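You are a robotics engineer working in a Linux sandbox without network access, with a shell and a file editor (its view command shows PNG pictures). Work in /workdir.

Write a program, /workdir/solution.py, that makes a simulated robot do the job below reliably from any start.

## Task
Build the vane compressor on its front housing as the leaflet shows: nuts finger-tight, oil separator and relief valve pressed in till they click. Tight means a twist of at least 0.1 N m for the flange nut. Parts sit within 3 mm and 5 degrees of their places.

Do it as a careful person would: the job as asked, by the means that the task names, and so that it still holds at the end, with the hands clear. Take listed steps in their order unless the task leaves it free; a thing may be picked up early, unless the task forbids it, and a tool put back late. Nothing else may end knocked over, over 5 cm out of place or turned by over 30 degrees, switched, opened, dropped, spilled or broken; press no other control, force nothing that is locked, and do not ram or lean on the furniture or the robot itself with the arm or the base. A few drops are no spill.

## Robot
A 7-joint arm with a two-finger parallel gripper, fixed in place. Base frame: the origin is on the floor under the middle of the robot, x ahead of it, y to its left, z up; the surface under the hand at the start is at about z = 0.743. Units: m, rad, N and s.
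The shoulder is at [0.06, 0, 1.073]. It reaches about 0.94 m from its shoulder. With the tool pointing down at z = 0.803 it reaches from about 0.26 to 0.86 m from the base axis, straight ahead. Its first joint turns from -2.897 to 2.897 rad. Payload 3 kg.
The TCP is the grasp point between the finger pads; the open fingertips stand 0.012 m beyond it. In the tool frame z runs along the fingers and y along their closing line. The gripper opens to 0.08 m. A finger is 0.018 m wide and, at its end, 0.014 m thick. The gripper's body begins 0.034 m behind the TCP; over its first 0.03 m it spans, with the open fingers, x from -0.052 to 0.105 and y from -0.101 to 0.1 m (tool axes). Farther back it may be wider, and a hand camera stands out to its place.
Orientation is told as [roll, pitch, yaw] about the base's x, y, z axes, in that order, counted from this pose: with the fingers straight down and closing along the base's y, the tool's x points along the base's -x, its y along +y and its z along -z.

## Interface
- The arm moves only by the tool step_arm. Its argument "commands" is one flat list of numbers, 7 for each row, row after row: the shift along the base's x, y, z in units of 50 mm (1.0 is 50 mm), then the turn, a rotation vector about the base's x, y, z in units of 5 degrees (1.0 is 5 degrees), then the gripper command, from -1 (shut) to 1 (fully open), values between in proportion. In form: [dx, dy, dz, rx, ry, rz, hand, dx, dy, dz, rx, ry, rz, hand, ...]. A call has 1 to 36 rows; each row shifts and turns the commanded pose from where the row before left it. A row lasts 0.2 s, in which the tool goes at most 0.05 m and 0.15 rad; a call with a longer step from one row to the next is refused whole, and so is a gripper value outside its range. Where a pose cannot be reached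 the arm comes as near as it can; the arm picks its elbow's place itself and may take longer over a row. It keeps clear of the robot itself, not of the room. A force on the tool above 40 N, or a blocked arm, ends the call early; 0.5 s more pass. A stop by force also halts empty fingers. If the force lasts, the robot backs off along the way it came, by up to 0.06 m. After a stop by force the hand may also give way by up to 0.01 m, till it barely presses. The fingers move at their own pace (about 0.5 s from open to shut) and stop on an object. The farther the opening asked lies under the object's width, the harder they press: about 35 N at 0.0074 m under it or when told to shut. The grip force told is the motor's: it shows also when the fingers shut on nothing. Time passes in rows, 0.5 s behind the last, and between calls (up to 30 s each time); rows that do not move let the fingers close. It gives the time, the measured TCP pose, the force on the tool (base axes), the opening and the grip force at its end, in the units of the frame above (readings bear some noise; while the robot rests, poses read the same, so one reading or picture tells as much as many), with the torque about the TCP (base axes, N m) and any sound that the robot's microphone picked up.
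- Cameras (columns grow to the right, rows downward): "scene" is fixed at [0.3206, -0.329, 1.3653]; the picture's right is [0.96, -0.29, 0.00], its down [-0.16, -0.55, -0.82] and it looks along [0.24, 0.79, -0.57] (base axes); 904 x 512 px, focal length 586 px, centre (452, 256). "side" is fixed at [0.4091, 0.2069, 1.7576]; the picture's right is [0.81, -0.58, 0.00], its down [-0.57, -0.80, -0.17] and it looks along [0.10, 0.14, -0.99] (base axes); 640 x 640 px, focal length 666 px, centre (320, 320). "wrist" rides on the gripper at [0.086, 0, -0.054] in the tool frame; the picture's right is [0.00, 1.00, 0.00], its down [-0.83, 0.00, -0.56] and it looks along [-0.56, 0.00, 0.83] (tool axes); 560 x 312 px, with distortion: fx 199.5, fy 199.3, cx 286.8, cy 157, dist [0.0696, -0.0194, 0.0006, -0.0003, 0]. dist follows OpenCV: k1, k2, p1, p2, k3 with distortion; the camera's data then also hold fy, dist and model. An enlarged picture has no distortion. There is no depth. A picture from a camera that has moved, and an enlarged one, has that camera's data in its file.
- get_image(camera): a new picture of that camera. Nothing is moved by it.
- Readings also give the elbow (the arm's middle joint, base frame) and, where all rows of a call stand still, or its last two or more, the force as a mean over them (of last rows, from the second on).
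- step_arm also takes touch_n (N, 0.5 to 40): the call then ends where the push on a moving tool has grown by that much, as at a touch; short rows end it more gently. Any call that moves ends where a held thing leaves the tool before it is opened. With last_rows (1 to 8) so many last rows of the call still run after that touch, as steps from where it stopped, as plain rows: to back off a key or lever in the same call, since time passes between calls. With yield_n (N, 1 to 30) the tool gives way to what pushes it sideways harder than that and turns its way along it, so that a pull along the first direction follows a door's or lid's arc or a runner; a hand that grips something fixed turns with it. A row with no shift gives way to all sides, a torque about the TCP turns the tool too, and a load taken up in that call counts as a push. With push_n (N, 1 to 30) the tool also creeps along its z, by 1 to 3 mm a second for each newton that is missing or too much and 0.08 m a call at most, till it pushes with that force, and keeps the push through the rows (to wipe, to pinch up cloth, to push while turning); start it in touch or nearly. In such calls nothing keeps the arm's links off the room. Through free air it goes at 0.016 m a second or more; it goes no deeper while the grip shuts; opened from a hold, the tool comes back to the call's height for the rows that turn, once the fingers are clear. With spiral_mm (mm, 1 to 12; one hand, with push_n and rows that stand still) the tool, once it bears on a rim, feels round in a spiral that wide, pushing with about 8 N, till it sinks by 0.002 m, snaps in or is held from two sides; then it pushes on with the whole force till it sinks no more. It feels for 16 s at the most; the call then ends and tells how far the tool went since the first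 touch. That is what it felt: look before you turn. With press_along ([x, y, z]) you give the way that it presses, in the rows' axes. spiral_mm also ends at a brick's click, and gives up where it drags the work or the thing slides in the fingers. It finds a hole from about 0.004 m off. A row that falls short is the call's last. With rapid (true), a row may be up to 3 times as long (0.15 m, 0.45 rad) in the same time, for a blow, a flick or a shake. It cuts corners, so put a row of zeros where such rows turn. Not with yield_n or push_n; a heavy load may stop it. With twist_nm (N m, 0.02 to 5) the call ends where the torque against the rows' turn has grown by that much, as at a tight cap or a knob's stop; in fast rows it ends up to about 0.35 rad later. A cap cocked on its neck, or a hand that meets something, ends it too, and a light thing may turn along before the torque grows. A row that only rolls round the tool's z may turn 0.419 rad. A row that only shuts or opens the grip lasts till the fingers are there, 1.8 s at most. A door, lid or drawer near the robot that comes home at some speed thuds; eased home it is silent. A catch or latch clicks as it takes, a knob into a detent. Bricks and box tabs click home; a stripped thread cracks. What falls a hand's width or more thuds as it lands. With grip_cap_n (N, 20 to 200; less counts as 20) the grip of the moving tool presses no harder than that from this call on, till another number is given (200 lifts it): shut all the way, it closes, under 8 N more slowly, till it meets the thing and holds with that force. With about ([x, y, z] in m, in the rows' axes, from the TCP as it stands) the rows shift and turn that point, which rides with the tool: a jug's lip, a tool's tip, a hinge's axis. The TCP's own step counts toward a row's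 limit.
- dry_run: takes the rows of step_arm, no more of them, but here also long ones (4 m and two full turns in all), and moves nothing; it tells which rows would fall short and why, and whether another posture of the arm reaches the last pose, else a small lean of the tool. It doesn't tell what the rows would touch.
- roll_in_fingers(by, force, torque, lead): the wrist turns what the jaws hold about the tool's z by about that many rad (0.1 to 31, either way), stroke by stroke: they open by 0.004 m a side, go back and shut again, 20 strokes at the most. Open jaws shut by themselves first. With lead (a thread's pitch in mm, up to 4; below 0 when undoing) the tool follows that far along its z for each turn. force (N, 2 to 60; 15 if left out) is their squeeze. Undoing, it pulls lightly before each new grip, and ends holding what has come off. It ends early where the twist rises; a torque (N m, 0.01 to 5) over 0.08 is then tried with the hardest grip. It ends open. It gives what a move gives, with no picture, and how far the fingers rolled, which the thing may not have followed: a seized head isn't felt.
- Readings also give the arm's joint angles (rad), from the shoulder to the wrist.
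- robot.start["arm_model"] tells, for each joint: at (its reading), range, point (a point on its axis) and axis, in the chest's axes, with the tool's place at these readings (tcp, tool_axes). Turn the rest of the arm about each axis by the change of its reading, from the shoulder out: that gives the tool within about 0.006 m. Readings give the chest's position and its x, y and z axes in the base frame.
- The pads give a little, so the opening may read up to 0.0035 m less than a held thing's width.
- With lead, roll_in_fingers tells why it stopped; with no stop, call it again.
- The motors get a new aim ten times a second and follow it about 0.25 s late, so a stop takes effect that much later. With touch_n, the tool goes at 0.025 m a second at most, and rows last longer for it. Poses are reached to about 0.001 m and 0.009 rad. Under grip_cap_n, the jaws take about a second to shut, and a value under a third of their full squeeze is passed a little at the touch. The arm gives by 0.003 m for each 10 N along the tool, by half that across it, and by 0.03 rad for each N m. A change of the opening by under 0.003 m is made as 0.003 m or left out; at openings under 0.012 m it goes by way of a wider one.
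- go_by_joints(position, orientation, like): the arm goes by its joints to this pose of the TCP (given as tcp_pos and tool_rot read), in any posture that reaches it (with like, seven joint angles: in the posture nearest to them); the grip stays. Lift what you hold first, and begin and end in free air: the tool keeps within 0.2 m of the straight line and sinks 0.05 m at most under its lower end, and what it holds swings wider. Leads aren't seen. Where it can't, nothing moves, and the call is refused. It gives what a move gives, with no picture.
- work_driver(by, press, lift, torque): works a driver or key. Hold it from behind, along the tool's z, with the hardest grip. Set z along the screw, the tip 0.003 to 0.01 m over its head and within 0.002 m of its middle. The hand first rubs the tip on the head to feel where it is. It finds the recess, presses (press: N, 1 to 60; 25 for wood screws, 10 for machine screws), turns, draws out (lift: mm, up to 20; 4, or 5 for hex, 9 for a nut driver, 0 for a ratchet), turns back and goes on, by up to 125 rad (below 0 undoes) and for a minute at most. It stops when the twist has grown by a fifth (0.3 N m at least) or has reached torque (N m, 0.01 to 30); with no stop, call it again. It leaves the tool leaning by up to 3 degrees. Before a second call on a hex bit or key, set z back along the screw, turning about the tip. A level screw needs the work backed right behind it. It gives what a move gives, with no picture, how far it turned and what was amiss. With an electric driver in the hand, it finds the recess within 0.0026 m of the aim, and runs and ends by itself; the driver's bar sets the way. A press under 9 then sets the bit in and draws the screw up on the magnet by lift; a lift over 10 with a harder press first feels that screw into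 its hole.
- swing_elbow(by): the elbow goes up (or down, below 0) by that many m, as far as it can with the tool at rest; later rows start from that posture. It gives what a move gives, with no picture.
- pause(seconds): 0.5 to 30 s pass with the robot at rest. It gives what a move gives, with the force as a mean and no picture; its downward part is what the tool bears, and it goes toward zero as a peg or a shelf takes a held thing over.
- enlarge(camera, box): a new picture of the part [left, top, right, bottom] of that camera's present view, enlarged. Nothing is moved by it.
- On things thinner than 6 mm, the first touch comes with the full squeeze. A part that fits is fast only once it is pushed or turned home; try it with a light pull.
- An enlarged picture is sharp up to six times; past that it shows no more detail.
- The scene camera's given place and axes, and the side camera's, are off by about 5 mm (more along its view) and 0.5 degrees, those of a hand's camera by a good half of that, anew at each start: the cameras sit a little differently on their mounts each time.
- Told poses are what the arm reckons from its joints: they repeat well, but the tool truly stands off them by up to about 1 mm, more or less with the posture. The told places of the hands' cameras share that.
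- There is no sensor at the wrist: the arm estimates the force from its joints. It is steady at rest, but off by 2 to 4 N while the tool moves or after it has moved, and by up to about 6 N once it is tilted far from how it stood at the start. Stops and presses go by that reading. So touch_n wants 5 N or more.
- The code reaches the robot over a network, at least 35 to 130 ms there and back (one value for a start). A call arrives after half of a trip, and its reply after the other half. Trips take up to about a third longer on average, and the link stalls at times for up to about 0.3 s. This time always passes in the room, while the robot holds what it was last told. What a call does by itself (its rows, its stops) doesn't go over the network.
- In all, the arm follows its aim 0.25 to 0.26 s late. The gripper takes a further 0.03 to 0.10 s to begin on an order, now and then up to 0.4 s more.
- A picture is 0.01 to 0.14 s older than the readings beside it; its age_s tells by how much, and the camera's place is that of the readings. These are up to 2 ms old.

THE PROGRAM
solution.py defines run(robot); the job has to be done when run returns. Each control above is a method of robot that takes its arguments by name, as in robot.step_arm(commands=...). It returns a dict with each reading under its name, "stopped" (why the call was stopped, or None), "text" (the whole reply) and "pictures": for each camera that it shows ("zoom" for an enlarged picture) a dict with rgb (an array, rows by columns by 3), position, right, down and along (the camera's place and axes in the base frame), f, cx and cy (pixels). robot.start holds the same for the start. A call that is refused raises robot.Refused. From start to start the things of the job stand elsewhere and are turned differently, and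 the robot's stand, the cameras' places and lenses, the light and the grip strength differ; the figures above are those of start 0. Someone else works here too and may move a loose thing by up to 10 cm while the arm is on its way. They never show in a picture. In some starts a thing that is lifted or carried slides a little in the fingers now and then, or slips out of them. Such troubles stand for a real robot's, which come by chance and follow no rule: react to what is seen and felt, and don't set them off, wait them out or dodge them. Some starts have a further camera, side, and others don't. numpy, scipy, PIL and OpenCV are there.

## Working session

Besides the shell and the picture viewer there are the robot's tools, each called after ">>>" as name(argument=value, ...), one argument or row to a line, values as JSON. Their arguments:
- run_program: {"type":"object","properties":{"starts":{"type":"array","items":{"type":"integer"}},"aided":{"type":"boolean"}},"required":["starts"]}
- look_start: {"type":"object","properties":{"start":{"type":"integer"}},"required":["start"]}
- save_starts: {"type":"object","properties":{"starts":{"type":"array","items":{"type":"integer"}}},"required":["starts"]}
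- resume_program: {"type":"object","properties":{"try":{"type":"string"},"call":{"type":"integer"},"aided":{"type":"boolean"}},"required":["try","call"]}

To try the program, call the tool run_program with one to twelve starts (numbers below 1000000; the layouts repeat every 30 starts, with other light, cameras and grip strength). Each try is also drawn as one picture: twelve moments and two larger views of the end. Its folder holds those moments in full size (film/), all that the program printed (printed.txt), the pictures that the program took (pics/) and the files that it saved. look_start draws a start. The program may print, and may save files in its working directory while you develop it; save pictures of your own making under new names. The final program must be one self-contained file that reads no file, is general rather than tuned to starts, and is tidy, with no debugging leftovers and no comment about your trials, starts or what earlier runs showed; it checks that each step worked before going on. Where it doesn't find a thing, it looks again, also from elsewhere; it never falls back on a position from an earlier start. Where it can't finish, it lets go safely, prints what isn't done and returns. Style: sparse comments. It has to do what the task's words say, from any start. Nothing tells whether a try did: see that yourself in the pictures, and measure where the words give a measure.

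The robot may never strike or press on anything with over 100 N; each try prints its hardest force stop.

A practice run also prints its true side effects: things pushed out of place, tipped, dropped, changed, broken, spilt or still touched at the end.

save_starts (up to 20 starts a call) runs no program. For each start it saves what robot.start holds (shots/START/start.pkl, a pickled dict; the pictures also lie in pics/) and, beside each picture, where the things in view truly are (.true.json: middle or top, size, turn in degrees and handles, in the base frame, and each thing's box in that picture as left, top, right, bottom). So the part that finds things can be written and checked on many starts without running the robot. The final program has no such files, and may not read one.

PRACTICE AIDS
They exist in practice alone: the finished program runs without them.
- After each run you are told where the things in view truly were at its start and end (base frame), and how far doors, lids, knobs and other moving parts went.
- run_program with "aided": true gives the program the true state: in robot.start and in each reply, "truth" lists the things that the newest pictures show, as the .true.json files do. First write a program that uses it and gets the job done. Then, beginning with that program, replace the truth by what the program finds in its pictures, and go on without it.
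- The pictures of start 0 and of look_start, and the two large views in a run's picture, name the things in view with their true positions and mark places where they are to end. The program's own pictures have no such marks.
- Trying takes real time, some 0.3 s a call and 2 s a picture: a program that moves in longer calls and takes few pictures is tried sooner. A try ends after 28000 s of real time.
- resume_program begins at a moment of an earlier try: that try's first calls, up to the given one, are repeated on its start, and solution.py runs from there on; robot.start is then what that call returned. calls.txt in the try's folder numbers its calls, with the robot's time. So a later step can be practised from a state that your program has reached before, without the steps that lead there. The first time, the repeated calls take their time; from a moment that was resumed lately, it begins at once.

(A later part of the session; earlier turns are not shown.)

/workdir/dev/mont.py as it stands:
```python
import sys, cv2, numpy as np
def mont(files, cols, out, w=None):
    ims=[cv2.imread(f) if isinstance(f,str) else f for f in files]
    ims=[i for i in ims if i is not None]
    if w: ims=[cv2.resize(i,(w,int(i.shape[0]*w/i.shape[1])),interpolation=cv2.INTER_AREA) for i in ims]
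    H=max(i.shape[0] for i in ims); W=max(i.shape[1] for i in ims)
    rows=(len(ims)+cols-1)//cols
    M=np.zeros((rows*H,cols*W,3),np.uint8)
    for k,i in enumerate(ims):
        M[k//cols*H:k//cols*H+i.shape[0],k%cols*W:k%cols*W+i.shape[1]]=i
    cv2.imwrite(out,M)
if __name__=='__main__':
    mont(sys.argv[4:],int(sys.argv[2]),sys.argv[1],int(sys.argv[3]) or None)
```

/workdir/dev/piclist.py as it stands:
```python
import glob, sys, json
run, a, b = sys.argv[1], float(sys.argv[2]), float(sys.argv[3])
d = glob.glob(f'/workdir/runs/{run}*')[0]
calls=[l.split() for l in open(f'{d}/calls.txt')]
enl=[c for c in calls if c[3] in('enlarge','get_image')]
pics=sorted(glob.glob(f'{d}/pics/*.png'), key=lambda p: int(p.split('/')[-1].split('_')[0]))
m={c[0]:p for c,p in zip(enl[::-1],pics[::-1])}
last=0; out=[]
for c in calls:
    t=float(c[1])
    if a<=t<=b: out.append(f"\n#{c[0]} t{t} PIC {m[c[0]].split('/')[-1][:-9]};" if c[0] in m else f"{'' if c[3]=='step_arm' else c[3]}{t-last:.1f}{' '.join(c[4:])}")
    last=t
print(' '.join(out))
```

View /tmp/m2.png

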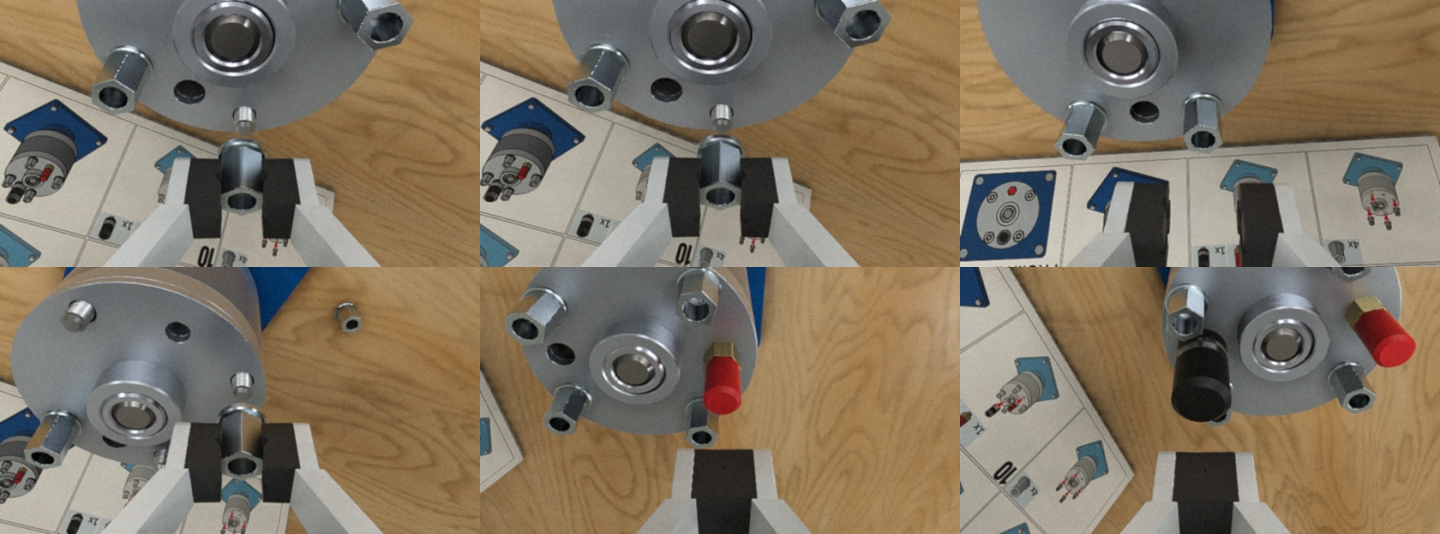

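>>> run_program(
  starts=[408,514,643,731],
)

```text
start 408: the program ran to its end; ended at 2782 s after 714 calls; force stops 0; side effects: none; picture: runs/046_start408/film.png
truly, at the start (base frame, m): needle bearing middle [0.748, 0.133, 0.751], turned -104.0 degrees; needle bearing middle [0.667, 0.414, 0.751], turned -28.0 degrees; oval cylinder middle [0.511, 0.267, 0.764], turned 131.0 degrees; slotted rotor middle [0.441, 0.099, 0.796], turned 2.0 degrees; vane middle [0.519, -0.169, 0.768], turned 44.0 degrees; vane middle [0.537, -0.188, 0.768], turned 44.0 degrees; vane middle [0.556, -0.207, 0.768], turned 44.0 degrees; vane middle [0.574, -0.225, 0.768], turned 44.0 degrees; vane middle [0.592, -0.244, 0.768], turned 44.0 degrees; valve sleeve middle [0.461, 0.029, 0.763], turned 70.0 degrees; valve sleeve middle [0.54, 0.169, 0.763], turned -149.0 degrees; end plate middle [0.66, 0.277, 0.757], turned 3.0 degrees; flange nut middle [0.596, 0.174, 0.753], turned -67.0 degrees; flange nut middle [0.496, 0.153, 0.753], turned -52.0 degrees; flange nut middle [0.517, 0.022, 0.753], turned -69.0 degrees; flange nut middle [0.528, -0.022, 0.753], turned -98.0 degrees
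truly, at the end (base frame, m): needle bearing middle [0.634, 0.076, 0.798], turned -83.0 degrees; needle bearing middle [0.634, 0.076, 0.864], turned -19.0 degrees; oval cylinder middle [0.634, 0.076, 0.826], turned -83.0 degrees; slotted rotor middle [0.634, 0.076, 0.82], turned -9.0 degrees; vane middle [0.617, 0.082, 0.825], turned 136.0 degrees; vane middle [0.634, 0.094, 0.825], turned 63.0 degrees; vane middle [0.623, 0.061, 0.825], turned -152.0 degrees; vane middle [0.645, 0.061, 0.825], turned -81.0 degrees; vane middle [0.651, 0.082, 0.825], turned -9.0 degrees; valve sleeve middle [0.595, 0.071, 0.825], turned 49.0 degrees; valve sleeve middle [0.673, 0.081, 0.825], turned 175.0 degrees; end plate middle [0.634, 0.076, 0.859], turned -83.0 degrees; flange nut middle [0.663, 0.115, 0.763], turned -65.0 degrees; flange nut middle [0.669, 0.057, 0.869], turned -94.0 degrees; flange nut middle [0.603, 0.104, 0.869], turned -94.0 degrees; flange nut middle [0.664, 0.103, 0.869], turned -97.0 degrees
the flange nut slipped out of the fingers
the flange nut lay where the fingers cannot take it
the flange nut lay where the fingers cannot take it
the flange nut lay where the fingers cannot take it
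the flange nut lay where the fingers cannot take it
the flange nut lay where the fingers cannot take it
the flange nut lay where the fingers cannot take it
the flange nut lay where the fingers cannot take it
the flange nut lay where the fingers cannot take it
the flange nut lay where the fingers cannot take it
the flange nut lay where the fingers cannot take it
the flange nut lay where the fingers cannot take it
the flange nut lay where the fingers cannot take it
the flange nut lay where the fingers cannot take it
the flange nut lay where the fingers cannot take it
the flange nut lay where the fingers cannot take it
the flange nut lay where the fingers cannot take it
the flange nut lay where the fingers cannot take it
the flange nut lay where the fingers cannot take it
the flange nut lay where the fingers cannot take it
the flange nut lay where the fingers cannot take it
the flange nut lay where the fingers cannot take it
the flange nut lay where the fingers cannot take it
the flange nut lay where the fingers cannot take it
the flange nut lay where the fingers cannot take it
the flange nut lay where the fingers cannot take it
the flange nut lay where the fingers cannot take it
the flange nut lay where the fingers cannot take it
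the flange nut lay where the fingers cannot take it
the flange nut lay where the fingers cannot take it
the flange nut lay where the fingers cannot take it
Stopped: the flange nut could not be fitted
Not fitted: flange nut, relief valve, oil separator

start 514: the program ran to its end; ended at 1156 s after 672 calls; force stops 0; side effects: none; picture: runs/046_start514/film.png
truly, at the start (base frame, m): needle bearing middle [0.585, 0.5, 0.749], turned -74.0 degrees; needle bearing middle [0.684, 0.277, 0.749], turned -137.0 degrees; oval cylinder middle [0.407, 0.301, 0.761], turned -6.0 degrees; slotted rotor middle [0.374, 0.108, 0.793], turned -117.0 degrees; vane middle [0.58, 0.023, 0.766], turned 13.0 degrees; vane middle [0.585, -0.002, 0.766], turned 13.0 degrees; vane middle [0.591, -0.027, 0.766], turned 13.0 degrees; vane middle [0.597, -0.053, 0.766], turned 13.0 degrees; vane middle [0.603, -0.078, 0.766], turned 13.0 degrees; valve sleeve middle [0.685, -0.109, 0.761], turned 33.0 degrees; valve sleeve middle [0.498, 0.014, 0.761], turned 147.0 degrees; end plate middle [0.656, 0.382, 0.754], turned -84.0 degrees; flange nut middle [0.432, 0.145, 0.75], turned -56.0 degrees; flange nut middle [0.575, 0.301, 0.75], turned -88.0 degrees; flange nut middle [0.473, 0.137, 0.75], turned -78.0 degrees; flange nut middle [0.535, 0.11, 0.75], turned -67.0 degrees
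truly, at the end (base frame, m): needle bearing middle [0.617, 0.168, 0.861], turned -76.0 degrees; needle bearing middle [0.616, 0.168, 0.795], turned -134.0 degrees; oval cylinder middle [0.616, 0.168, 0.823], turned -75.0 degrees; slotted rotor middle [0.616, 0.168, 0.817], turned -72.0 degrees; vane middle [0.632, 0.176, 0.823], turned 0.0 degrees; vane middle [0.629, 0.155, 0.823], turned -72.0 degrees; vane middle [0.608, 0.152, 0.823], turned -143.0 degrees; vane middle [0.598, 0.171, 0.823], turned 145.0 degrees; vane middle [0.614, 0.186, 0.823], turned 72.0 degrees; valve sleeve middle [0.577, 0.158, 0.823], turned 63.0 degrees; valve sleeve middle [0.654, 0.178, 0.823], turned 130.0 degrees; end plate middle [0.616, 0.168, 0.856], turned -75.0 degrees; flange nut middle [0.643, 0.199, 0.866], turned -26.0 degrees; flange nut middle [0.654, 0.154, 0.866], turned -146.0 degrees; flange nut middle [0.583, 0.192, 0.866], turned -86.0 degrees; flange nut middle [0.598, 0.131, 0.866], turned -86.0 degrees
the needle bearing is no longer where it was
The compressor is built.

start 643: the program ran to its end; ended at 1191 s after 690 calls; force stops 0; side effects: none; picture: runs/046_start643/film.png
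truly, at the start (base frame, m): needle bearing middle [0.44, 0.357, 0.743], turned -146.0 degrees; needle bearing middle [0.767, 0.367, 0.743], turned -61.0 degrees; oval cylinder middle [0.595, 0.315, 0.755], turned -101.0 degrees; slotted rotor middle [0.458, 0.037, 0.787], turned 151.0 degrees; vane middle [0.595, -0.016, 0.76], turned 3.0 degrees; vane middle [0.597, -0.042, 0.76], turned 3.0 degrees; vane middle [0.598, -0.068, 0.76], turned 3.0 degrees; vane middle [0.599, -0.094, 0.76], turned 3.0 degrees; vane middle [0.601, -0.12, 0.76], turned 3.0 degrees; valve sleeve middle [0.801, -0.074, 0.755], turned 35.0 degrees; valve sleeve middle [0.696, 0.018, 0.755], turned -68.0 degrees; end plate middle [0.438, 0.213, 0.748], turned -20.0 degrees; flange nut middle [0.537, 0.202, 0.744], turned 59.0 degrees; flange nut middle [0.579, 0.135, 0.744], turned -91.0 degrees; flange nut middle [0.522, 0.073, 0.744], turned -95.0 degrees; flange nut middle [0.578, 0.051, 0.744], turned -88.0 degrees
truly, at the end (base frame, m): needle bearing middle [0.671, 0.131, 0.855], turned -141.0 degrees; needle bearing middle [0.67, 0.131, 0.789], turned 94.0 degrees; oval cylinder middle [0.67, 0.131, 0.817], turned -87.0 degrees; slotted rotor middle [0.67, 0.131, 0.811], turned 132.0 degrees; vane middle [0.688, 0.136, 0.817], turned -11.0 degrees; vane middle [0.68, 0.116, 0.817], turned -84.0 degrees; vane middle [0.659, 0.117, 0.817], turned -156.0 degrees; vane middle [0.653, 0.138, 0.817], turned 132.0 degrees; vane middle [0.671, 0.149, 0.817], turned 60.0 degrees; valve sleeve middle [0.631, 0.128, 0.817], turned 39.0 degrees; valve sleeve middle [0.71, 0.134, 0.817], turned -44.0 degrees; end plate middle [0.67, 0.131, 0.85], turned -87.0 degrees; flange nut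 middle [0.702, 0.156, 0.86], turned 80.0 degrees; flange nut middle [0.645, 0.098, 0.86], turned -99.0 degrees; flange nut middle [0.642, 0.161, 0.86], turned -100.0 degrees; flange nut middle [0.704, 0.109, 0.86], turned -99.0 degrees
The compressor is built.

start 731: the program ran to its end; ended at 1251 s after 699 calls; force stops 0; side effects: none; picture: runs/046_start731/film.png
truly, at the start (base frame, m): needle bearing middle [0.649, 0.583, 0.75], turned 111.0 degrees; needle bearing middle [0.497, 0.456, 0.75], turned -112.0 degrees; oval cylinder middle [0.386, 0.454, 0.762], turned -72.0 degrees; slotted rotor middle [0.712, 0.475, 0.794], turned 158.0 degrees; vane middle [0.622, 0.235, 0.767], turned 29.0 degrees; vane middle [0.635, 0.212, 0.767], turned 29.0 degrees; vane middle [0.648, 0.19, 0.767], turned 29.0 degrees; vane middle [0.66, 0.167, 0.767], turned 29.0 degrees; vane middle [0.673, 0.144, 0.767], turned 29.0 degrees; valve sleeve middle [0.603, 0.043, 0.762], turned -154.0 degrees; valve sleeve middle [0.866, 0.16, 0.762], turned -28.0 degrees; end plate middle [0.555, 0.542, 0.755], turned -56.0 degrees; flange nut middle [0.494, 0.404, 0.751], turned -57.0 degrees; flange nut middle [0.527, 0.338, 0.751], turned -28.0 degrees; flange nut middle [0.476, 0.366, 0.751], turned -143.0 degrees; flange nut middle [0.551, 0.252, 0.751], turned -29.0 degrees
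truly, at the end (base frame, m): needle bearing middle [0.633, 0.396, 0.863], turned 104.0 degrees; needle bearing middle [0.633, 0.396, 0.796], turned 157.0 degrees; oval cylinder middle [0.633, 0.396, 0.824], turned -59.0 degrees; slotted rotor middle [0.633, 0.396, 0.818], turned 157.0 degrees; vane middle [0.647, 0.407, 0.824], turned 14.0 degrees; vane middle [0.648, 0.386, 0.824], turned -58.0 degrees; vane middle [0.628, 0.378, 0.824], turned -130.0 degrees; vane middle [0.615, 0.395, 0.824], turned 157.0 degrees; vane middle [0.626, 0.413, 0.824], turned 86.0 degrees; valve sleeve middle [0.667, 0.416, 0.824], turned -177.0 degrees; valve sleeve middle [0.599, 0.376, 0.824], turned -67.0 degrees; end plate middle [0.632, 0.396, 0.857], turned -59.0 degrees; flange nut middle [0.649, 0.434, 0.867], turned -12.0 degrees; flange nut middle [0.594, 0.409, 0.867], turned -10.0 degrees; flange nut middle [0.674, 0.394, 0.867], turned -132.0 degrees; flange nut middle [0.627, 0.355, 0.867], turned -11.0 degrees
The compressor is built.
```

```bash
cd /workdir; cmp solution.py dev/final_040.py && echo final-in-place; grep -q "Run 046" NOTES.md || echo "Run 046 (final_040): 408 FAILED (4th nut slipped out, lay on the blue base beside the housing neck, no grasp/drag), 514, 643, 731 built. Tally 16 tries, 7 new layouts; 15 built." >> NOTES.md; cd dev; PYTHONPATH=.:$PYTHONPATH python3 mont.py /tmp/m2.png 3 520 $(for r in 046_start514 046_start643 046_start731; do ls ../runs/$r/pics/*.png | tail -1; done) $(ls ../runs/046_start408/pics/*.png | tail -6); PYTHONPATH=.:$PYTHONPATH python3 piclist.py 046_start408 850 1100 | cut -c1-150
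```

```text
final-in-place
4.3 
#503 t851.5 PIC 551; 1.3 0.9 1.0 0.9 1.6 1.9 3.6 0.8 3.1 3.2 3.9 3.3 3.3 3.7 3.9 3.9 3.9 3.7 3.2 3.2 3.3 3.2 3.1 3.2 1.4 1.0 0.9 1.7 1.8 0.9 1.0 1.0 0
#539 t932.8 PIC 589; 
#540 t962.9 PIC 590; 21.4 
#542 t984.3 PIC 593; 4.5 
#544 t988.8 PIC 595; 5.9 
#546 t994.8 PIC 597; 20.3 
#548 t1015.1 PIC 600; dry_run0.9 4.7 
#551 t1020.8 PIC 603; dry_run1.3 5.6 
#554 t1027.8 PIC 606; dry_run0.7 4.7 
#557 t1033.3 PIC 609; dry_run1.1 7.6 0.8 
#561 t1042.8 PIC 613; 12.8 
#563 t1055.7 PIC 615; 8.4 
#565 t1064.1 PIC 617; 
#566 t1094.2 PIC 618;
```

View /tmp/m2.png

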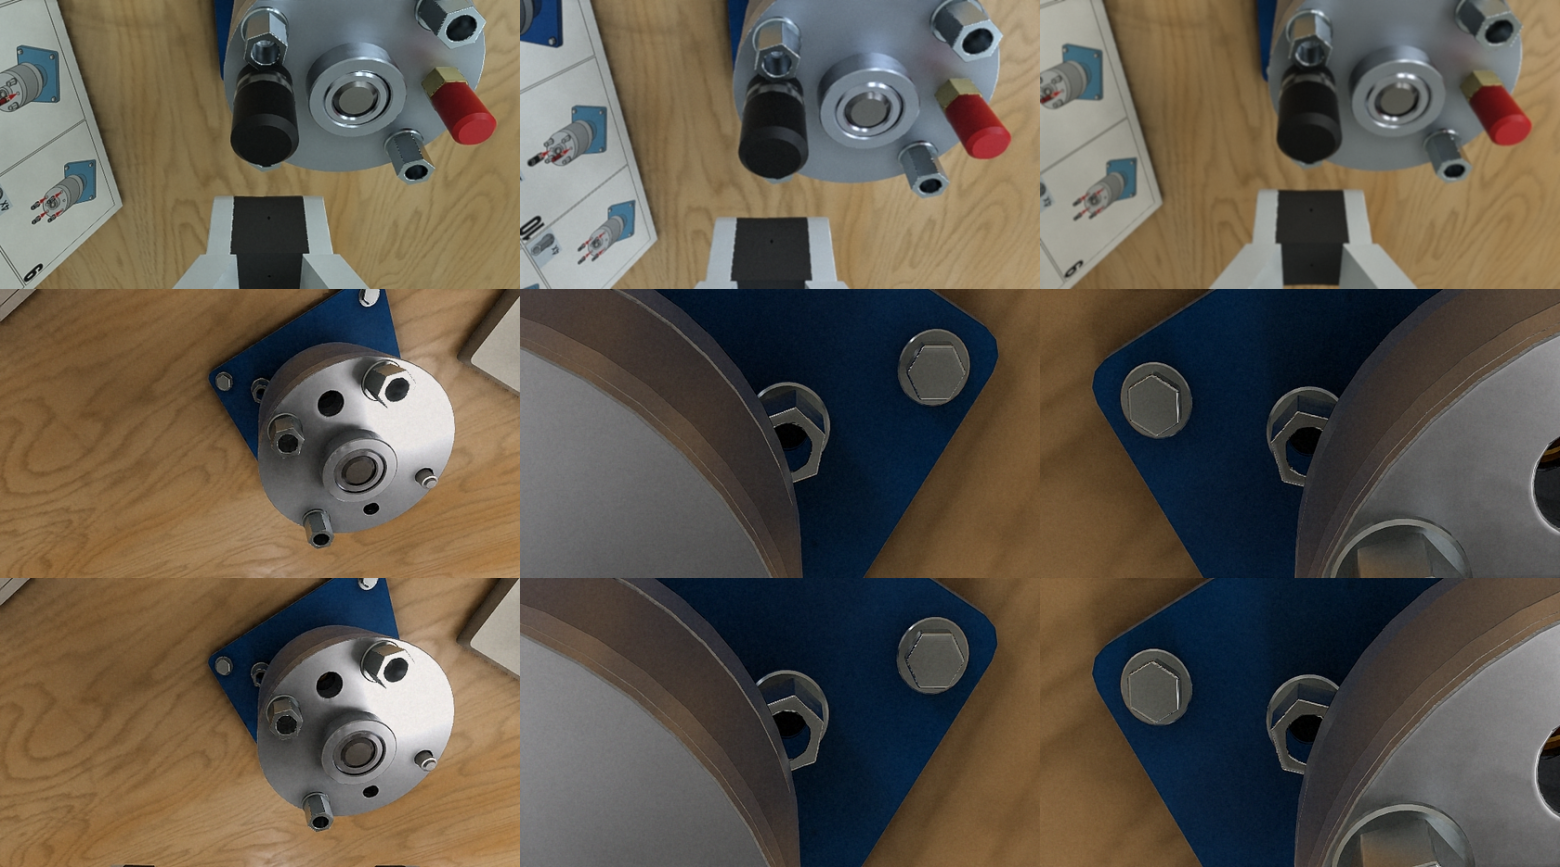

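View /workdir/runs/046_start408/film.png

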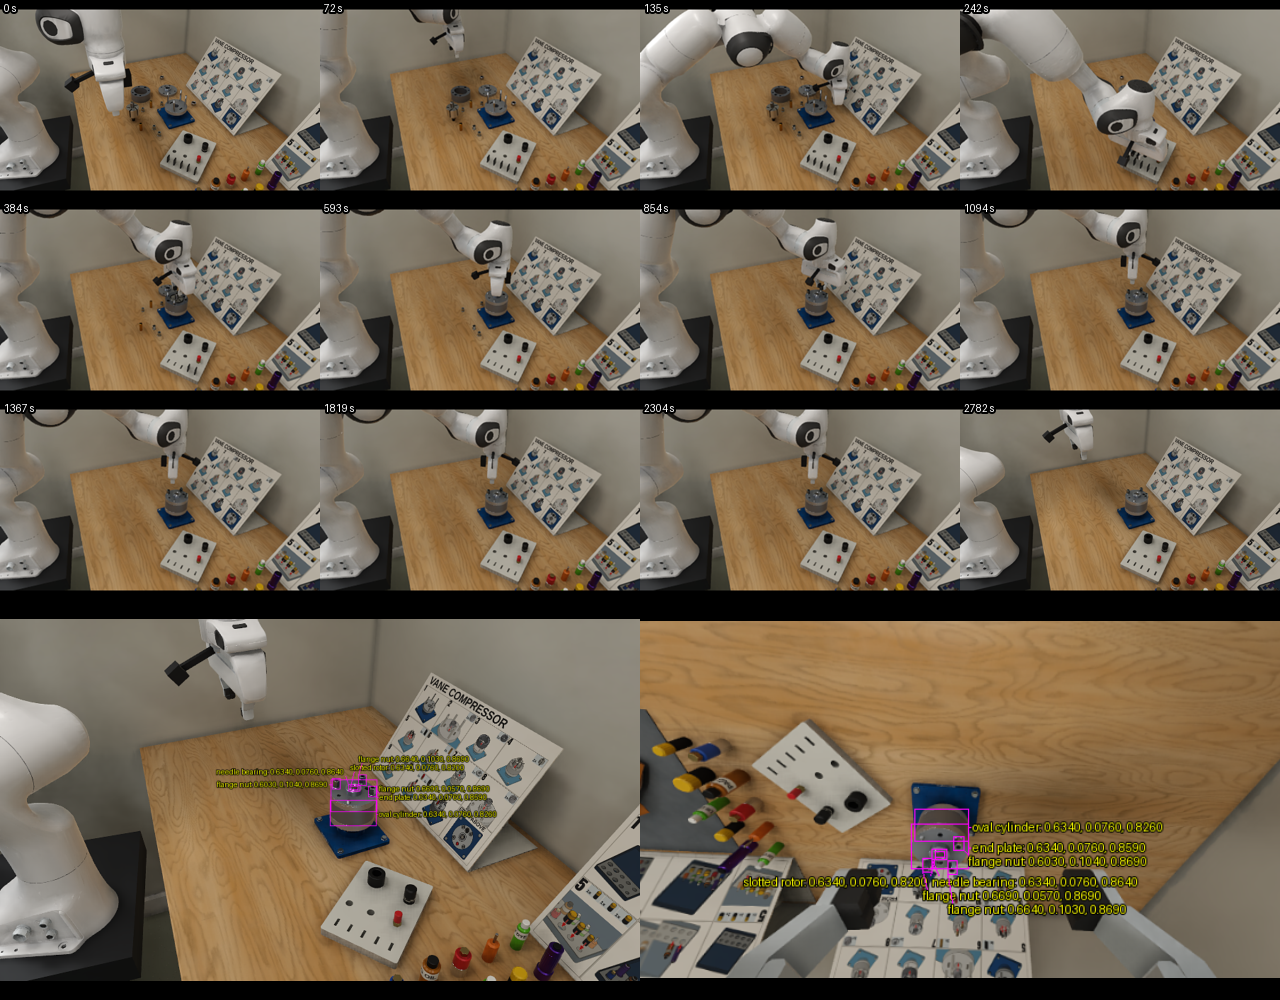

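```bash
cd /workdir; cat src/g_plan.py; cat src/e_bench.py
```

```text
# ---------------------------------------------------------------- grasps

PAD_HALF = 8.8
LEAST_OPENING = 12.5
MOST_LEAN = 48 * DEG
STEEP = (0, 10, 20, 30, 45)
ANY_PITCH = STEEP + (55, 65, 90, 135, 155, 180)
Grasp = namedtuple('Grasp', 'cost pose width')
Plan = namedtuple('Plan', 'cost part grasp tool opening seat release')


def pinches(width, span, floors, at=np.eye(4), breadth=0.0, overhangs=(), pitches=ANY_PITCH, cost=0.0):
    """Grasps that close along y on a strip that runs along z.

    floors: how near the pads come to the part's far end; overhangs: how far they reach past the strip's middle.
    """
    strip = lattice(np.linspace(-0.4, 0.4, 3) * breadth, [0], np.arange(*span, 0.5))
    for pitch in sorted({sign * p * DEG for p in pitches for sign in (1, -1)}):
        extent = PAD_HALF * (abs(np.cos(pitch)) + abs(np.sin(pitch)))
        offsets = [0] + [sign * (extent - o) for o in overhangs for sign in (1, -1) if o < extent]
        for offset, floor in itertools.product(offsets, floors):
            height = floor + extent if abs(pitch) < 2 else span[1] - floor - extent
            pad = shift(offset, 0, height) @ turn(EY * pitch) @ DOWN
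            contact = (abs(apply(inv(pad), strip)) < PAD_HALF).all(1).sum() / 6
            if contact > 2:
                weakness = (0.07 * max(12 - contact, 0) + 2 / contact + 0.04 * abs(offset)
                            + 0.03 * max(floor - max(span[1] - 21, floors[0]), 0))
                yield Grasp(cost + abs(pitch) + weakness, at @ pad @ shift(z=PAD_HALF - FINGERTIP), width)


@cache
def grasps(shape):
    walls = [(16.8, spin(a) @ shift(y=41.5) @ spin(b)) for a in (np.pi / 2, -np.pi / 2) for b in (0, np.pi)]
    walls += [(22.8, spin(a) @ shift(y=38.5) @ spin(b)) for a in (0, np.pi) for b in (0, np.pi)]
    families = {
        BEARING: [pinches(24, (1, 14.6), (1.5, 4.5), overhangs=(10,))],
        CYLINDER: [pinches(width, (0, 40), (21, 26), at, pitches=STEEP, cost=width / 60) for width, at in walls],
        ROTOR: [pinches(16, (78, 102), (81, 85), spin(k * 14.4 * DEG), pitches=STEEP + (65, 90)) for k in range(5)]
        + [pinches(54.5, (38, 77), (47,), spin(k * 14.4 * DEG), pitches=(65, 90, 115), cost=1) for k in range(5)],
        VANE: [pinches(4, (1, 38.5), (12, 18, 27), breadth=14, overhangs=(6.5, 5)),
               pinches(16, (1, 38.5), (12, 18), spin(np.pi / 2), 2.2, (1.5,), cost=0.5)],
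        SLEEVE: [pinches(13, (1, 38.4), (12, 18, 24), overhangs=(5.3,))],
        PLATE: [pinches(36, (14, 25.5), (15.5,), spin(k * 15 * DEG), pitches=STEEP) for k in range(24)],
        NUT: [pinches(13.5, (2.5, 18), (1.5, 7), breadth=7, overhangs=(5.8,)),
              pinches(17, (0, 2.5), (-5,), pitches=(135, 155, 180))],
        VALVE: [pinches(14, (18, 36.5), (12, 23, 28), spin(k * 15 * DEG), overhangs=(5.8,)) for k in range(4)],
        SEPARATOR: [pinches(22, (8, 41.5), (14, 23, 28), overhangs=(9.5,))]}[shape]
    if shape.size < 60:
        _, half, length = shape.high
        across_ends = shift(0, -half, length / 2) @ turn(-EX * np.pi / 2)
        families.append(pinches(length, (0, 2 * half), (half / 4,), across_ends, 10, (4,), STEEP, cost=1))
    return sorted(itertools.chain(*families), key=lambda g: g.cost)


def rolled_level(shape, pose):
    """The pose of a part on its side, rolled so that the fingers close level, if it is round or rolls in them."""
    rolls = (shape.fold == 0 or shape in (NUT, VALVE)) and abs(pose[2, 2]) < 0.98
    sides = 24 if shape is VALVE else 1
    return pose @ spin(wrap(sides * np.arctan2(pose[2, 1], pose[2, 0])) / sides) if rolls else pose


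def alike(a, b):
    """Whether two tool poses put the fingers in about the same places."""
    step = inv(a) @ b
    return norm(step[:3, 3]) < 8 and min(abs(step[1, 1]), step[2, 2]) > 0.96


class Seat:
    """Where a part goes, in its host's frame.

    mouth: the height over the seat at which the part begins to enter; depths: how far it is led in before
    it is let go, the deepest first; guide: the thing by which the camera finds the seat.
    """

    def __init__(self, shape, host, local, mouth, depths, guide=None):
        self.shape, self.host, self.local = shape, host, local
        self.mouth, self.depths, self.guide = mouth, depths, guide or host

    @property
    def pose(self):
        return self.host.pose @ self.local

    def depth(self, pose):
        return self.mouth + (apply(self.pose, self.shape.middle) - apply(pose, self.shape.middle))[2]

    def placements(self, grasp):
        """(cost, pose) pairs in which the part can be let go."""
        poses = [self.pose @ twin for twin in self.shape.twins()]
        if self.shape is NUT:
            square = tilt(grasp @ DOWN) < 4 * DEG and norm(grasp[:2, 3]) < 2.2 and np.cos(6 * heading(grasp[:3, 0])) > 0
            poses = [pose for pose in poses if square and posture(pose @ grasp)[2] > 0]
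        return [(0.01 * (self.depths[0] - depth), shift(z=self.mouth - depth) @ pose)
                for depth in self.depths for pose in poses]


class Spot:
    """A free place on the table, where a part is set down to be taken anew.

    lie: the way in which a lying part is to point, counted from the arm's reach.
    """
    depths, guide = (-2,), None

    def __init__(self, shape, point, lie):
        self.shape, self.point, self.lie = shape, point, lie

    def depth(self, pose):
        return self.point[2] - self.shape.lowest(pose)

    def placements(self, grasp):
        shape = self.shape
        rocks = {BEARING: (0, 12, 24), NUT: (0, 10, 20), VANE: (), VALVE: (), SEPARATOR: ()}.get(shape, (0,))
        stances = [(angle * DEG, spin(k * 15 * DEG) @ turn(grasp[:3, 1] * sign * angle * DEG))
                   for angle in rocks for sign in (1, -1) for k in range(24)]
        if shape in FALLEN:
            hinge = EX if abs(grasp[2, 1]) > 0.9 else grasp[:3, 1]
            # A vane on its edge is let go at a slant, so that it tips over flat.
            rolls = (25, -25) if shape is VANE and abs(hinge[1]) > 0.9 else (0,)
            for angle, sign, roll in lattice((90, 115) if shape is NUT else (90,), (1, -1), rolls):
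                lying = turn(hinge * sign * angle * DEG) @ spin(roll * DEG)
                stances.append((2 + angle * DEG, spin(heading(self.point) + self.lie - heading(lying[:3, 2])) @ lying))
        poses = [(cost, shift(*self.point - apply(s, shape.middle) * [1, 1, 0] - EZ * shape.lowest(s)) @ s)
                 for cost, s in stances]
        return [(cost + drop, shift(z=drop) @ pose) for cost, pose in poses for drop in (0, 4, 8, 12)]


class Planner:
    """Chooses poses for the hand. thwarted holds those in which it has just failed to take a part."""

    def __init__(self, arm, bench):
        self.arm, self.bench = arm, bench
        self.thwarted = []

    def crowding(self, tool, gap, part, path=(np.eye(4),)):
        """The cost of what stands close to the hand along a path; infinite if the hand has no room."""
        costs = []
        for step in path:
            rooms = []
            for rise, least in ((0, 0.2), (3, 1.2), (9, 1.2), (25, 1.2)):
                rooms.append(self.bench.hand_room(shift(z=rise) @ step @ tool, gap, [part]))
                if rooms[-1] < least or strain(step @ tool) > 1:
                    return np.inf
            clutter = self.bench.clutter_room(step @ tool, gap)
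            costs.append(0.6 * ramp(rooms[1], 3.5, 1.2) + 0.4 * ramp(rooms[2], 9, 2)
                         + 1.5 * ramp(clutter, 25, 5) + 8 * (clutter < 3))
        return max(costs)

    def easiest(self, options, gaps, part, budget=np.inf, path=(np.eye(4),)):
        """Of (cost, tool) options and (cost, gap) openings the best that the arm can take, as (cost, tool, gap)."""
        ranked, now = [], sum(posture(self.arm.aim)[1:])
        for cost, tool in options:
            repeats = sum(alike(tool, other) for other in self.thwarted)
            if -tool[2, 2] > np.cos(MOST_LEAN) and abs(tool[2, 1]) < 0.55 and strain(tool) < 0.98 and repeats < 2:
                lean, azimuth, twist = posture(tool)
                effort = max(strain(tool), strain(shift(z=50) @ tool))
                ranked.append((cost + 0.5 * norm(lean) + 1.2 * effort ** 2 + abs(tool[2, 1]) + 1.5 * repeats
                               + 0.04 * abs(azimuth + twist - now) + 0.01 * (twist - MID_TWIST) ** 2, tool))
        best = budget, None, None
        for cost, tool in sorted(ranked, key=lambda r: r[0]):
            if cost > best[0] - 0.05 or self.bench.room(HAND, tool, [part]) < 1:
                continue
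            for extra, gap in gaps:
                if cost + extra < best[0]:
                    total = cost + extra + self.crowding(tool, gap, part, path)
                    if total < best[0] and not self.arm.fails_at(tool):
                        best = total, tool, gap
        return best

    def release_pose(self, part, grasp, width, seat, budget=np.inf):
        options = [(cost, pose @ grasp) for cost, pose in seat.placements(grasp)]
        gaps = [(0, max(width + 7, LEAST_OPENING)), (0.15, max(width + 4, LEAST_OPENING))]
        return self.easiest(options, gaps, part, budget)

    def choose(self, part, seat):
        shape, pose, best = part.shape, rolled_level(part.shape, part.pose), None
        for grasp in grasps(shape):
            if best and grasp.cost > (best.cost + best.grasp.cost) / 2:
                break
            if not any(-(p @ grasp.pose)[2, 2] > np.cos(MOST_LEAN) for _, p in seat.placements(grasp.pose)):
                continue
            gaps = [(0, grasp.width + 14), (0.15, grasp.width + 8), (0.6, grasp.width + 4.5)]
            options = [(0, pose @ twin @ grasp.pose) for twin in shape.twins()]
            budget = (best.cost if best else np.inf) - grasp.cost
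            taking, tool, gap = self.easiest(options, gaps, part, budget)
            bodies = [(HAND, grasp.pose)] + fingers(grasp.pose, grasp.width + 2.5)
            if tool is None or any(spacing(*body, shape, np.eye(4)) < 0 for body in bodies):
                continue
            giving, release, _ = self.release_pose(part, grasp.pose, grasp.width, seat, budget - taking)
            if release is not None:
                best = Plan(grasp.cost + taking + giving, part, grasp, tool, gap, seat, release)
        return best

    def plan(self, part, seat):
        """How to take a part so that it can be brought to the seat; None if there is no way."""
        for _ in range(15):
            plan = self.choose(part, seat)
            if not plan or self.arm.reaches(plan.tool) and self.arm.reaches(plan.release):
                return plan
        return None

    def can_take(self, part, way):
        """Whether the part can slide this way, and the hand has room to take it there."""
        shape, steps = part.shape, np.linspace(0, 1, int(norm(way) / 10) + 2)
        rooms = [self.bench.room(shape, shift(*way * share + 3 * EZ) @ part.pose, [part]) for share in steps]
        if min(rooms) < min(rooms[0], 2) - 0.2 or not self.bench.bears(shape, shift(*way) @ part.pose, [part]):
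            return False
        poses = [shift(*way) @ rolled_level(shape, part.pose) @ twin for twin in shape.twins()]
        return any(self.easiest([(0, p @ grasp.pose) for p in poses], [(0, grasp.width + 14)], part)[1] is not None
                   for grasp in grasps(shape))

    def drag(self, part, way):
        """How to draw a part along with a fingertip on its top, as tool pose and opening; None if there is no room."""
        path = [shift(*way * share) for share in np.linspace(0, 1, int(norm(way) / 12) + 2)]
        skin = apply(part.pose, part.shape.feelers) - part.centre
        top = part.centre + EZ * skin[norm(skin[:, :2], axis=1) < 13, 2].max(initial=0)
        facing = spin(heading(top - SHOULDER))
        leans = apply(facing, lattice((0, 0.15, -0.15), -np.r_[0, 0.1, 0.16:0.55:0.03, 0.6:0.85:0.07], [0]))
        plans = []
        for gap in (0, 80):
            options = []
            for yaw, lean, side in itertools.product(np.arange(36) * 10 * DEG, leans, (1, -1)):
                tool = tool_pose(np.zeros(3), yaw, lean)
                tips = apply(tool, lattice([-PAD_HALF, PAD_HALF], side * (gap / 2 + np.array([0, 14])), [FINGERTIP]))
                contact = np.average(tips, axis=0, weights=np.exp((tips[:, 2].min() - tips[:, 2]) / 3))
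                if side * tool[2, 1] < 0.03:
                    options.append((0, shift(*top - [*contact[:2], tips[:, 2].min()]) @ tool))
            plans.append(self.easiest(options, [(0, gap)], part, path=path))
        return next(((tool, gap) for _, tool, gap in sorted(plans, key=lambda p: p[0])
                     if tool is not None and self.arm.reaches(tool)), None)


# ---------------------------------------------------------------- bench

AMPLE = 10.0


class Thing:
    """loose: still to be fitted; slack: still to be pressed or screwed home once it is on its seat."""

    def __init__(self, shape, pose, loose=True):
        self.shape, self.pose, self.loose = shape, pose, loose
        self.slack = shape in (BEARING, NUT, VALVE, SEPARATOR)
        self.setbacks = 0

    @property
    def centre(self):
        return apply(self.pose, self.shape.middle)


def nearest_twin(shape, pose, like):
    """The pose that looks the same and is turned least from another."""
    pose = min((pose @ twin for twin in shape.twins()), key=lambda p: -np.trace(p[:3, :3].T @ like[:3, :3]))
    return pose if shape.fold else pose @ spin(between(pose, like) @ pose[:3, 2])


def spacing(a, pose_a, b, pose_b, limit=AMPLE):
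    if norm(apply(pose_a, a.middle) - apply(pose_b, b.middle)) > a.radius + b.radius + limit:
        return limit
    relative = inv(pose_b) @ pose_a
    return a.nearest(apply(inv(relative), b.feelers), b.nearest(apply(relative, a.feelers), limit))


class Bench:
    """What is known to stand where."""

    def __init__(self):
        self.table = 743.0
        self.things = []
        self.clutter = np.zeros((0, 3))

    def add(self, shape, pose, loose=True):
        self.things.append(Thing(shape, pose, loose))
        self.explain_clutter(self.things[-1])
        return self.things[-1]

    def explain_clutter(self, thing):
        feet = apply(inv(thing.pose), self.clutter * [1, 1, 0] + EZ * (self.table + 5))
        self.clutter = self.clutter[thing.shape.distance(feet) > 28]

    def loose(self, shape):
        return [t for t in self.things if t.shape is shape and t.loose]

    def others(self, *skip):
        return [(t.shape, t.pose) for t in self.things if t not in skip]

    def room(self, shape, pose, skip=(), limit=AMPLE):
        room = min(shape.lowest(pose) - self.table, limit)
        for other, where in self.others(*skip):
            if room > 0:
                room = spacing(shape, pose, other, where, room)
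        return room

    def bears(self, shape, pose, skip=()):
        """Whether something lies under the middle of a part."""
        under = np.append(apply(pose, shape.middle)[:2], shape.lowest(pose) - 1.5)
        under = under + np.outer([-5, 5], pose[:3, 2] * [1, 1, 0])
        return under[0, 2] < self.table or any(
            other.nearest(apply(inv(where), under), 1) < 0 for other, where in self.others(*skip))

    def clutter_room(self, tool, gap):
        bodies = [(HAND, tool)] + fingers(tool, gap)
        return min(shape.nearest(apply(inv(pose), self.clutter), 30) for shape, pose in bodies)

    def hand_room(self, tool, gap, skip=()):
        """Least free space round the hand; its body has to keep more than its fingers."""
        room = self.room(HAND, tool, skip, 1.5 * AMPLE) / 1.5
        for shape, pose in fingers(tool, gap):
            if room > 0:
                room = self.room(shape, pose, skip, room)
        if room > 0 and tool[2, 2] > -0.97:
            room = self.room(FOREARM, forearm(tool), skip, room + 10) - 10
        return room

    def routes(self, start, goal, gap, held=None, grasp=None):
        """Free paths over everything on the table, as the poses of the way up and those of the rest."""
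        def lowest(tool):
            bodies = [(HAND, tool)] + fingers(tool, gap) + ([(held.shape, tool @ inv(grasp))] if held else [])
            return min(shape.lowest(pose) for shape, pose in bodies)

        def room(tool):
            space = self.hand_room(tool, gap, [held])
            return self.room(held.shape, tool @ inv(grasp), [held], space) if held else space

        far = norm(goal[:2, 3] - start[:2, 3]) > 60
        hang = max(p[2, 3] - lowest(p) for p in [start] + glide(start, goal, 200, 0.3))
        base = max(start[2, 3], goal[2, 3], self.table + hang + (150 if held else 135) if far else 0)
        need = min(AMPLE, room(goal), max(room(start), 3)) - 1.5
        most = max(1, strain(start), strain(goal)) + 0.1
        step = 30 if held else 45
        for rise, pull in [(0, 0), (25, 0), (50, 0), (25, 70), (90, 0), (70, 140), (150, 70)]:
            corners = [placed(p, [*p[:2, 3], base + rise]) for p in (start, goal)]
            if pull:
                corners[1:1] = [shift(*polar(-pull, heading(p[:3, 3]))) @ p for p in corners]
            legs = [(a, b) for a, b in zip([start] + corners, corners + [goal]) if not np.allclose(a, b, atol=1e-3)]
            checked = [p for a, b in legs if a is not start for p in glide(a, b, 22, 0.2, False)]
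            if all(strain(p) < most and room(p) > need for p in checked):
                yield ([p for a, b in legs if a is start for p in glide(a, b, step)],
                       [p for a, b in legs if a is not start for p in glide(a, b, step)] + [goal])

    def viewpoints(self, point, distance, yaw, skip=()):
        """Tool poses that show a point to the wrist camera, those near a wanted yaw first."""
        outward = -polar(1, heading(point - SHOULDER) + np.pi / 2)
        target = apply(WRIST_CAMERA, distance * unit(np.array([0, -0.25, 1])))
        options = []
        for swerve, lean, back in itertools.product(np.arange(-6, 6) * 30 * DEG, (0, 0.15, 0.3, 0.5), (0, 40, 90)):
            tool = tool_pose(point, yaw + swerve, outward * lean) @ shift(*-target - back * EZ)
            if strain(tool) < 0.9:
                options.append((abs(swerve) + 2 * lean + back / 60, tool))
        for _, tool in sorted(options, key=lambda o: o[0]):
            if (self.hand_room(tool, 80) > 9 and self.clutter_room(tool, 80) > 20
                    and self.in_sight(point, tool, skip)):
                yield tool

    def in_sight(self, point, tool, skip=()):
        eye = apply(tool, WRIST_CAMERA[:3, 3])
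        spot = (point + 12 * unit(eye - point))[None]
        return not any(shape.hides(apply(inv(pose), spot), apply(inv(pose), eye))[0]
                       for shape, pose in self.others(*skip))
```

```bash
cd /workdir; cat dev/t41.py; cat dev/ed.py; sed -n '/^FACE_HEIGHT\|^STUD_TOP/,$p' src/b_parts.py | head -150
```

```text
from lib import *
def show(*a,**k): pass
CASES={20:dict(xy=(635.5,56),yaw=-85,T=732.5,cal=(592,603,613,623,649,651,666,668,673,676),search=(669,671,678,679),close=(668,666,663),gaps={663:0,592:20,603:20,613:20,623:20}),
       21:dict(xy=(375,615),yaw=-35,T=747.5,cal=(718,728,738,748,783,786,789,791),search=(790,793,795),close=(791,786,789),gaps={783:0,718:20,728:20,738:20,748:20})}
class FakeArm:
    def reaches(self,t): return True
    def fails_at(self,t): return False
def state(n):
    c=CASES[n]; P=f'/workdir/runs/037_start{n}/pics/'
    cam=load(sorted(glob.glob(P+'*zoom.png'))[0]).camera
    L=lambda k: wload(P+f'{k:03d}_zoom.png',cam,c['gaps'].get(k,80))
    pl=shift(*c['xy'],c['T']+102)@spin(c['yaw']*DEG); vs=[L(k) for k in c['cal']]
    nuts=lambda:[(NUT,pl@shift(*s[:2],14)) for s in STUDS]
    for sp in (4,3,2,1): pl=refine(PLATE,pl,vs,RESTING,spread=sp,camera=cam,screens=nuts())
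    print(desc(pl),match(PLATE,pl,vs,nuts()),cam.mount[:3,3])
    b=Bench(); b.table=c['T']; a=FakeArm(); a.aim=vs[-1].tool; s=Survey(a,b)
    H=pl@shift(z=-40); s.housing=b.add(HOUSING,H,False); b.add(CYLINDER,H,False); b.add(PLATE,pl,False); b.add(BEARING,pl@shift(z=10),False); b.add(ROTOR,H@shift(z=-38),False)
    for _,p in nuts(): b.add(NUT,p@spin(-12*DEG),False)
    s.leaflet=b.add(LEAFLET,H@shift(0,200,-62),False); s.tray=b.add(TRAY,H@shift(230,-30,-62)@spin(np.pi/2),False)
    return c,L,b,s,pl
if __name__=='__main__':
  ims=[]
  for n in (20,21):
    c,L,b,s,pl=state(n); pt=apply(pl,[0,-35,-102])
    sv=[L(k) for k in c['search']]; cv=[L(k) for k in c['close']]
    for v in sv: print(v.fn[-12:],v.f,[(round(x,2),desc(inv(pl)@p)) for x,p in s.suspects(VALVE,v,pt,220)[:3]])
    spots = pt + lattice(*[np.arange(-120, 121, 3)] * 2, np.arange(2, 135, 3))
    f=sorted(detect_askew(VALVE,sv,spots,b.others()),key=lambda c:-c[0])
    print('askew',[(round(x,2),desc(inv(pl)@p),s.is_plausible(VALVE,p,sv)) for x,p in f])
    f=sorted(detect_askew(VALVE,cv,spots,b.others()),key=lambda c:-c[0])
    print('askew close',[(round(x,2),desc(inv(pl)@p),s.is_plausible(VALVE,p,sv)) for x,p in f])
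    ims.append(np.hstack([draw(v,[(VALVE,f[0][1])],1,b.others()) for v in cv]))
  cv2.imwrite('/tmp/m.png',np.vstack(ims))
def sub(f,a,b):
    import glob
    f=glob.glob(f'/workdir/src/{f}_*.py')[0] if len(f)==1 else f
    s=open(f).read(); assert s.count(a)==1,(f,a,s.count(a)); open(f,'w').write(s.replace(a,b))
def between(f,a,z,b):
    import glob
    f=glob.glob(f'/workdir/src/{f}_*.py')[0]
    s=open(f).read(); assert s.count(a)==1,(f,a,s.count(a)); i=s.index(a); j=s.index(z,i) if z else len(s); open(f,'w').write(s[:i]+b+s[j:])
FACE_HEIGHT = 62.0
STUD_TOP = 61.4


def line_edge(a, b, step, radius=0.0, weight=1.0):
    """Edge samples as rows of point, tangent, rounding radius and weight."""
    a, b = np.array(a, float), np.array(b, float)
    n = max(1, round(norm(b - a) / step))
    points = a + (np.arange(n)[:, None] + 0.5) / n * (b - a)
    return np.hstack([points, np.tile([*unit(b - a), radius, weight], (n, 1))])


class Lathe:
    """Body of revolution; the profile lists (radius, z) from the bottom up."""

    def __init__(self, profile, paint=STEEL, at=np.eye(4), stretch=1.0, weight=1.0):
        self.r, self.z = np.array(profile, float).T
        self.paint, self.at, self.stretch, self.weight = paint, at, stretch, weight
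        wide = self.r.max() * stretch
        self.corners = lattice([-wide, wide], [-wide, wide], self.z[[0, -1]])

    def distance(self, x, y, z):
        side = np.hypot(x / self.stretch, y) - np.interp(z, self.z, self.r)
        return np.maximum(side, np.maximum(self.z[0] - z, z - self.z[-1]))

    def edges(self, step):
        for r, z in zip(self.r, self.z):
            a = np.linspace(0, 2 * np.pi, max(14, int(2 * np.pi * r / step)), endpoint=False)
            c, s, o = np.cos(a), np.sin(a), np.zeros_like(a)
            tangent = unit(np.c_[-s * self.stretch, c, o])
            yield np.c_[r * c * self.stretch, r * s, o + z, tangent, o, o + 1]
        for k in np.flatnonzero(np.diff(self.r) == 0):
            if self.stretch == 1:
                yield line_edge(EZ * self.z[k], EZ * self.z[k + 1], step, self.r[k])


class Box:
    def __init__(self, low, high, paint=STEEL, at=np.eye(4), radius=0.0, weight=1.0):
        self.half = np.subtract(high, low) / 2 - radius
        self.at = at @ shift(*np.add(low, high) / 2)
        self.paint, self.radius, self.weight = paint, radius, weight
        self.corners = lattice(*[[-1, 1]] * 3) * (self.half + radius)

    def distance(self, *xyz):
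        q = [abs(v) - h for v, h in zip(xyz, self.half)]
        outside = np.sqrt(sum(np.maximum(v, 0) ** 2 for v in q))
        return outside + np.minimum(np.maximum.reduce(q), 0) - self.radius

    def edges(self, step):
        for a, b in itertools.combinations(lattice(*[[-1, 1]] * 3), 2):
            if (a != b).sum() == 1:
                yield line_edge(a * self.half, b * self.half, step, self.radius)


class Hexagon:
    def __init__(self, flats, low, high, paint=STEEL, at=np.eye(4), weight=1.0):
        self.half, self.low, self.high = flats / 2, low, high
        self.paint, self.at, self.weight = paint, at, weight
        self.ring = [polar(self.half / np.cos(30 * DEG), k * 60 * DEG) for k in range(7)]
        self.corners = np.array([p + EZ * z for p in self.ring for z in (low, high)])

    def distance(self, x, y, z):
        side = np.maximum(abs(y), abs(y) / 2 + abs(x) * np.cos(30 * DEG)) - self.half
        return np.maximum(side, np.maximum(self.low - z, z - self.high))

    def edges(self, step):
        for a, b in zip(self.ring, self.ring[1:]):
            yield line_edge(a + EZ * self.low, a + EZ * self.high, step * 2)
            for z in (self.low, self.high):
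                yield line_edge(a + EZ * z, b + EZ * z, step)


class ArcMark:
    """One of the two black ports on the housing's face."""
    paint, weight, half = BLACK, 2.0, 15.7 * DEG
    corners = lattice([26, 33], [-9, 9], [-1, 0.3])

    def __init__(self, angle):
        self.at = spin(angle)

    def distance(self, x, y, z):
        return np.maximum.reduce([abs(np.hypot(x, y) - 30) - 2.85, (abs(np.arctan2(y, x)) - self.half) * 30,
                                  z - 0.3, -1 - z])

    def edges(self, step):
        rim = [polar(r, a * self.half) + 0.3 * EZ for r, way in ((27.15, 1), (32.85, -1))
               for a in np.linspace(-way, way, 7)]
        return [line_edge(a, b, step / 2) for a, b in zip(rim, rim[1:] + rim[:1])]


class Shape:
    """Solids less holes. fold: turns about z that look alike (0: any); two_way: either end may be up."""

    def __init__(self, name, solids, holes=(), fold=1, two_way=False):
        self.name, self.solids, self.holes = name, list(solids), list(holes)
        self.fold, self.two_way = fold, two_way
        corners = np.vstack([apply(s.at, s.corners) for s in self.solids])
        self.low, self.high = corners.min(0), corners.max(0)
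        self.middle = (self.low + self.high) / 2
        self.size = (self.high - self.low).max()
        self.radius = norm(self.high - self.low) / 2
        self.aspects = {}

    @staticmethod
    def distances(bodies, points):
        return [b.distance(*np.moveaxis(apply(inv(b.at), points), -1, 0)) for b in bodies]

    def distance(self, points):
        solid = np.minimum.reduce(self.distances(self.solids, points))
        return np.maximum.reduce([solid] + [-d for d in self.distances(self.holes, points)])

    @cached_property
    def edges(self):
        rows = []
        for body in self.solids + self.holes:
            for e in body.edges(self.size ** 0.75 / 9):
                if body.weight and not (body in self.holes and e[0, 6]):
                    rows.append(np.c_[apply(body.at, e[:, :3]), e[:, 3:6] @ body.at[:3, :3].T,
                                      e[:, 6], e[:, 7] * body.weight])
        rows = np.vstack(rows)
        return np.vstack([rows, rows[rows[:, 6] > 0] * [1, 1, 1, 1, 1, 1, -1, 1]])

    @cached_property
    def skin(self):
        """Surface samples in random order, as rows of point, normal and paint."""
        step = np.clip(self.size / 80, 0.9, 4.0)
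        points = lattice(*[np.arange(a - step / 3, b + step, step) for a, b in zip(self.low, self.high)])
        points = np.vstack([c[abs(self.distance(c)) < step / 2] for c in np.array_split(points, 20)])
        normals = unit(np.column_stack([self.distance(points + e) - self.distance(points - e)
                                        for e in np.eye(3) * 0.02]))
        points -= normals * self.distance(points)[:, None]
        bodies = self.solids + [hole for hole in self.holes if hole.paint == UNPAINTED]
        paints = np.array([b.paint for b in bodies])[np.abs(self.distances(bodies, points)).argmin(0)]
        return np.random.default_rng(0).permutation(np.c_[points, normals, paints])

    @cached_property
    def paint(self):
        return np.bincount(self.skin[:, 6].astype(int))[:UNPAINTED].argmax()

    @cached_property
    def feelers(self):
        points = np.vstack([self.edges[:, :3], self.skin[:500, :3]] + [apply(s.at, s.corners) for s in self.solids])
        return points[abs(self.distance(points)) < 0.3]

    def nearest(self, points, limit):
        points = points[((points > self.low - limit) & (points < self.high + limit)).all(1)]
        return min(self.distance(points).min(), limit) if len(points) else limit

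    def lowest(self, pose):
        return (self.feelers @ pose[2, :3]).min() + pose[2, 3]
```

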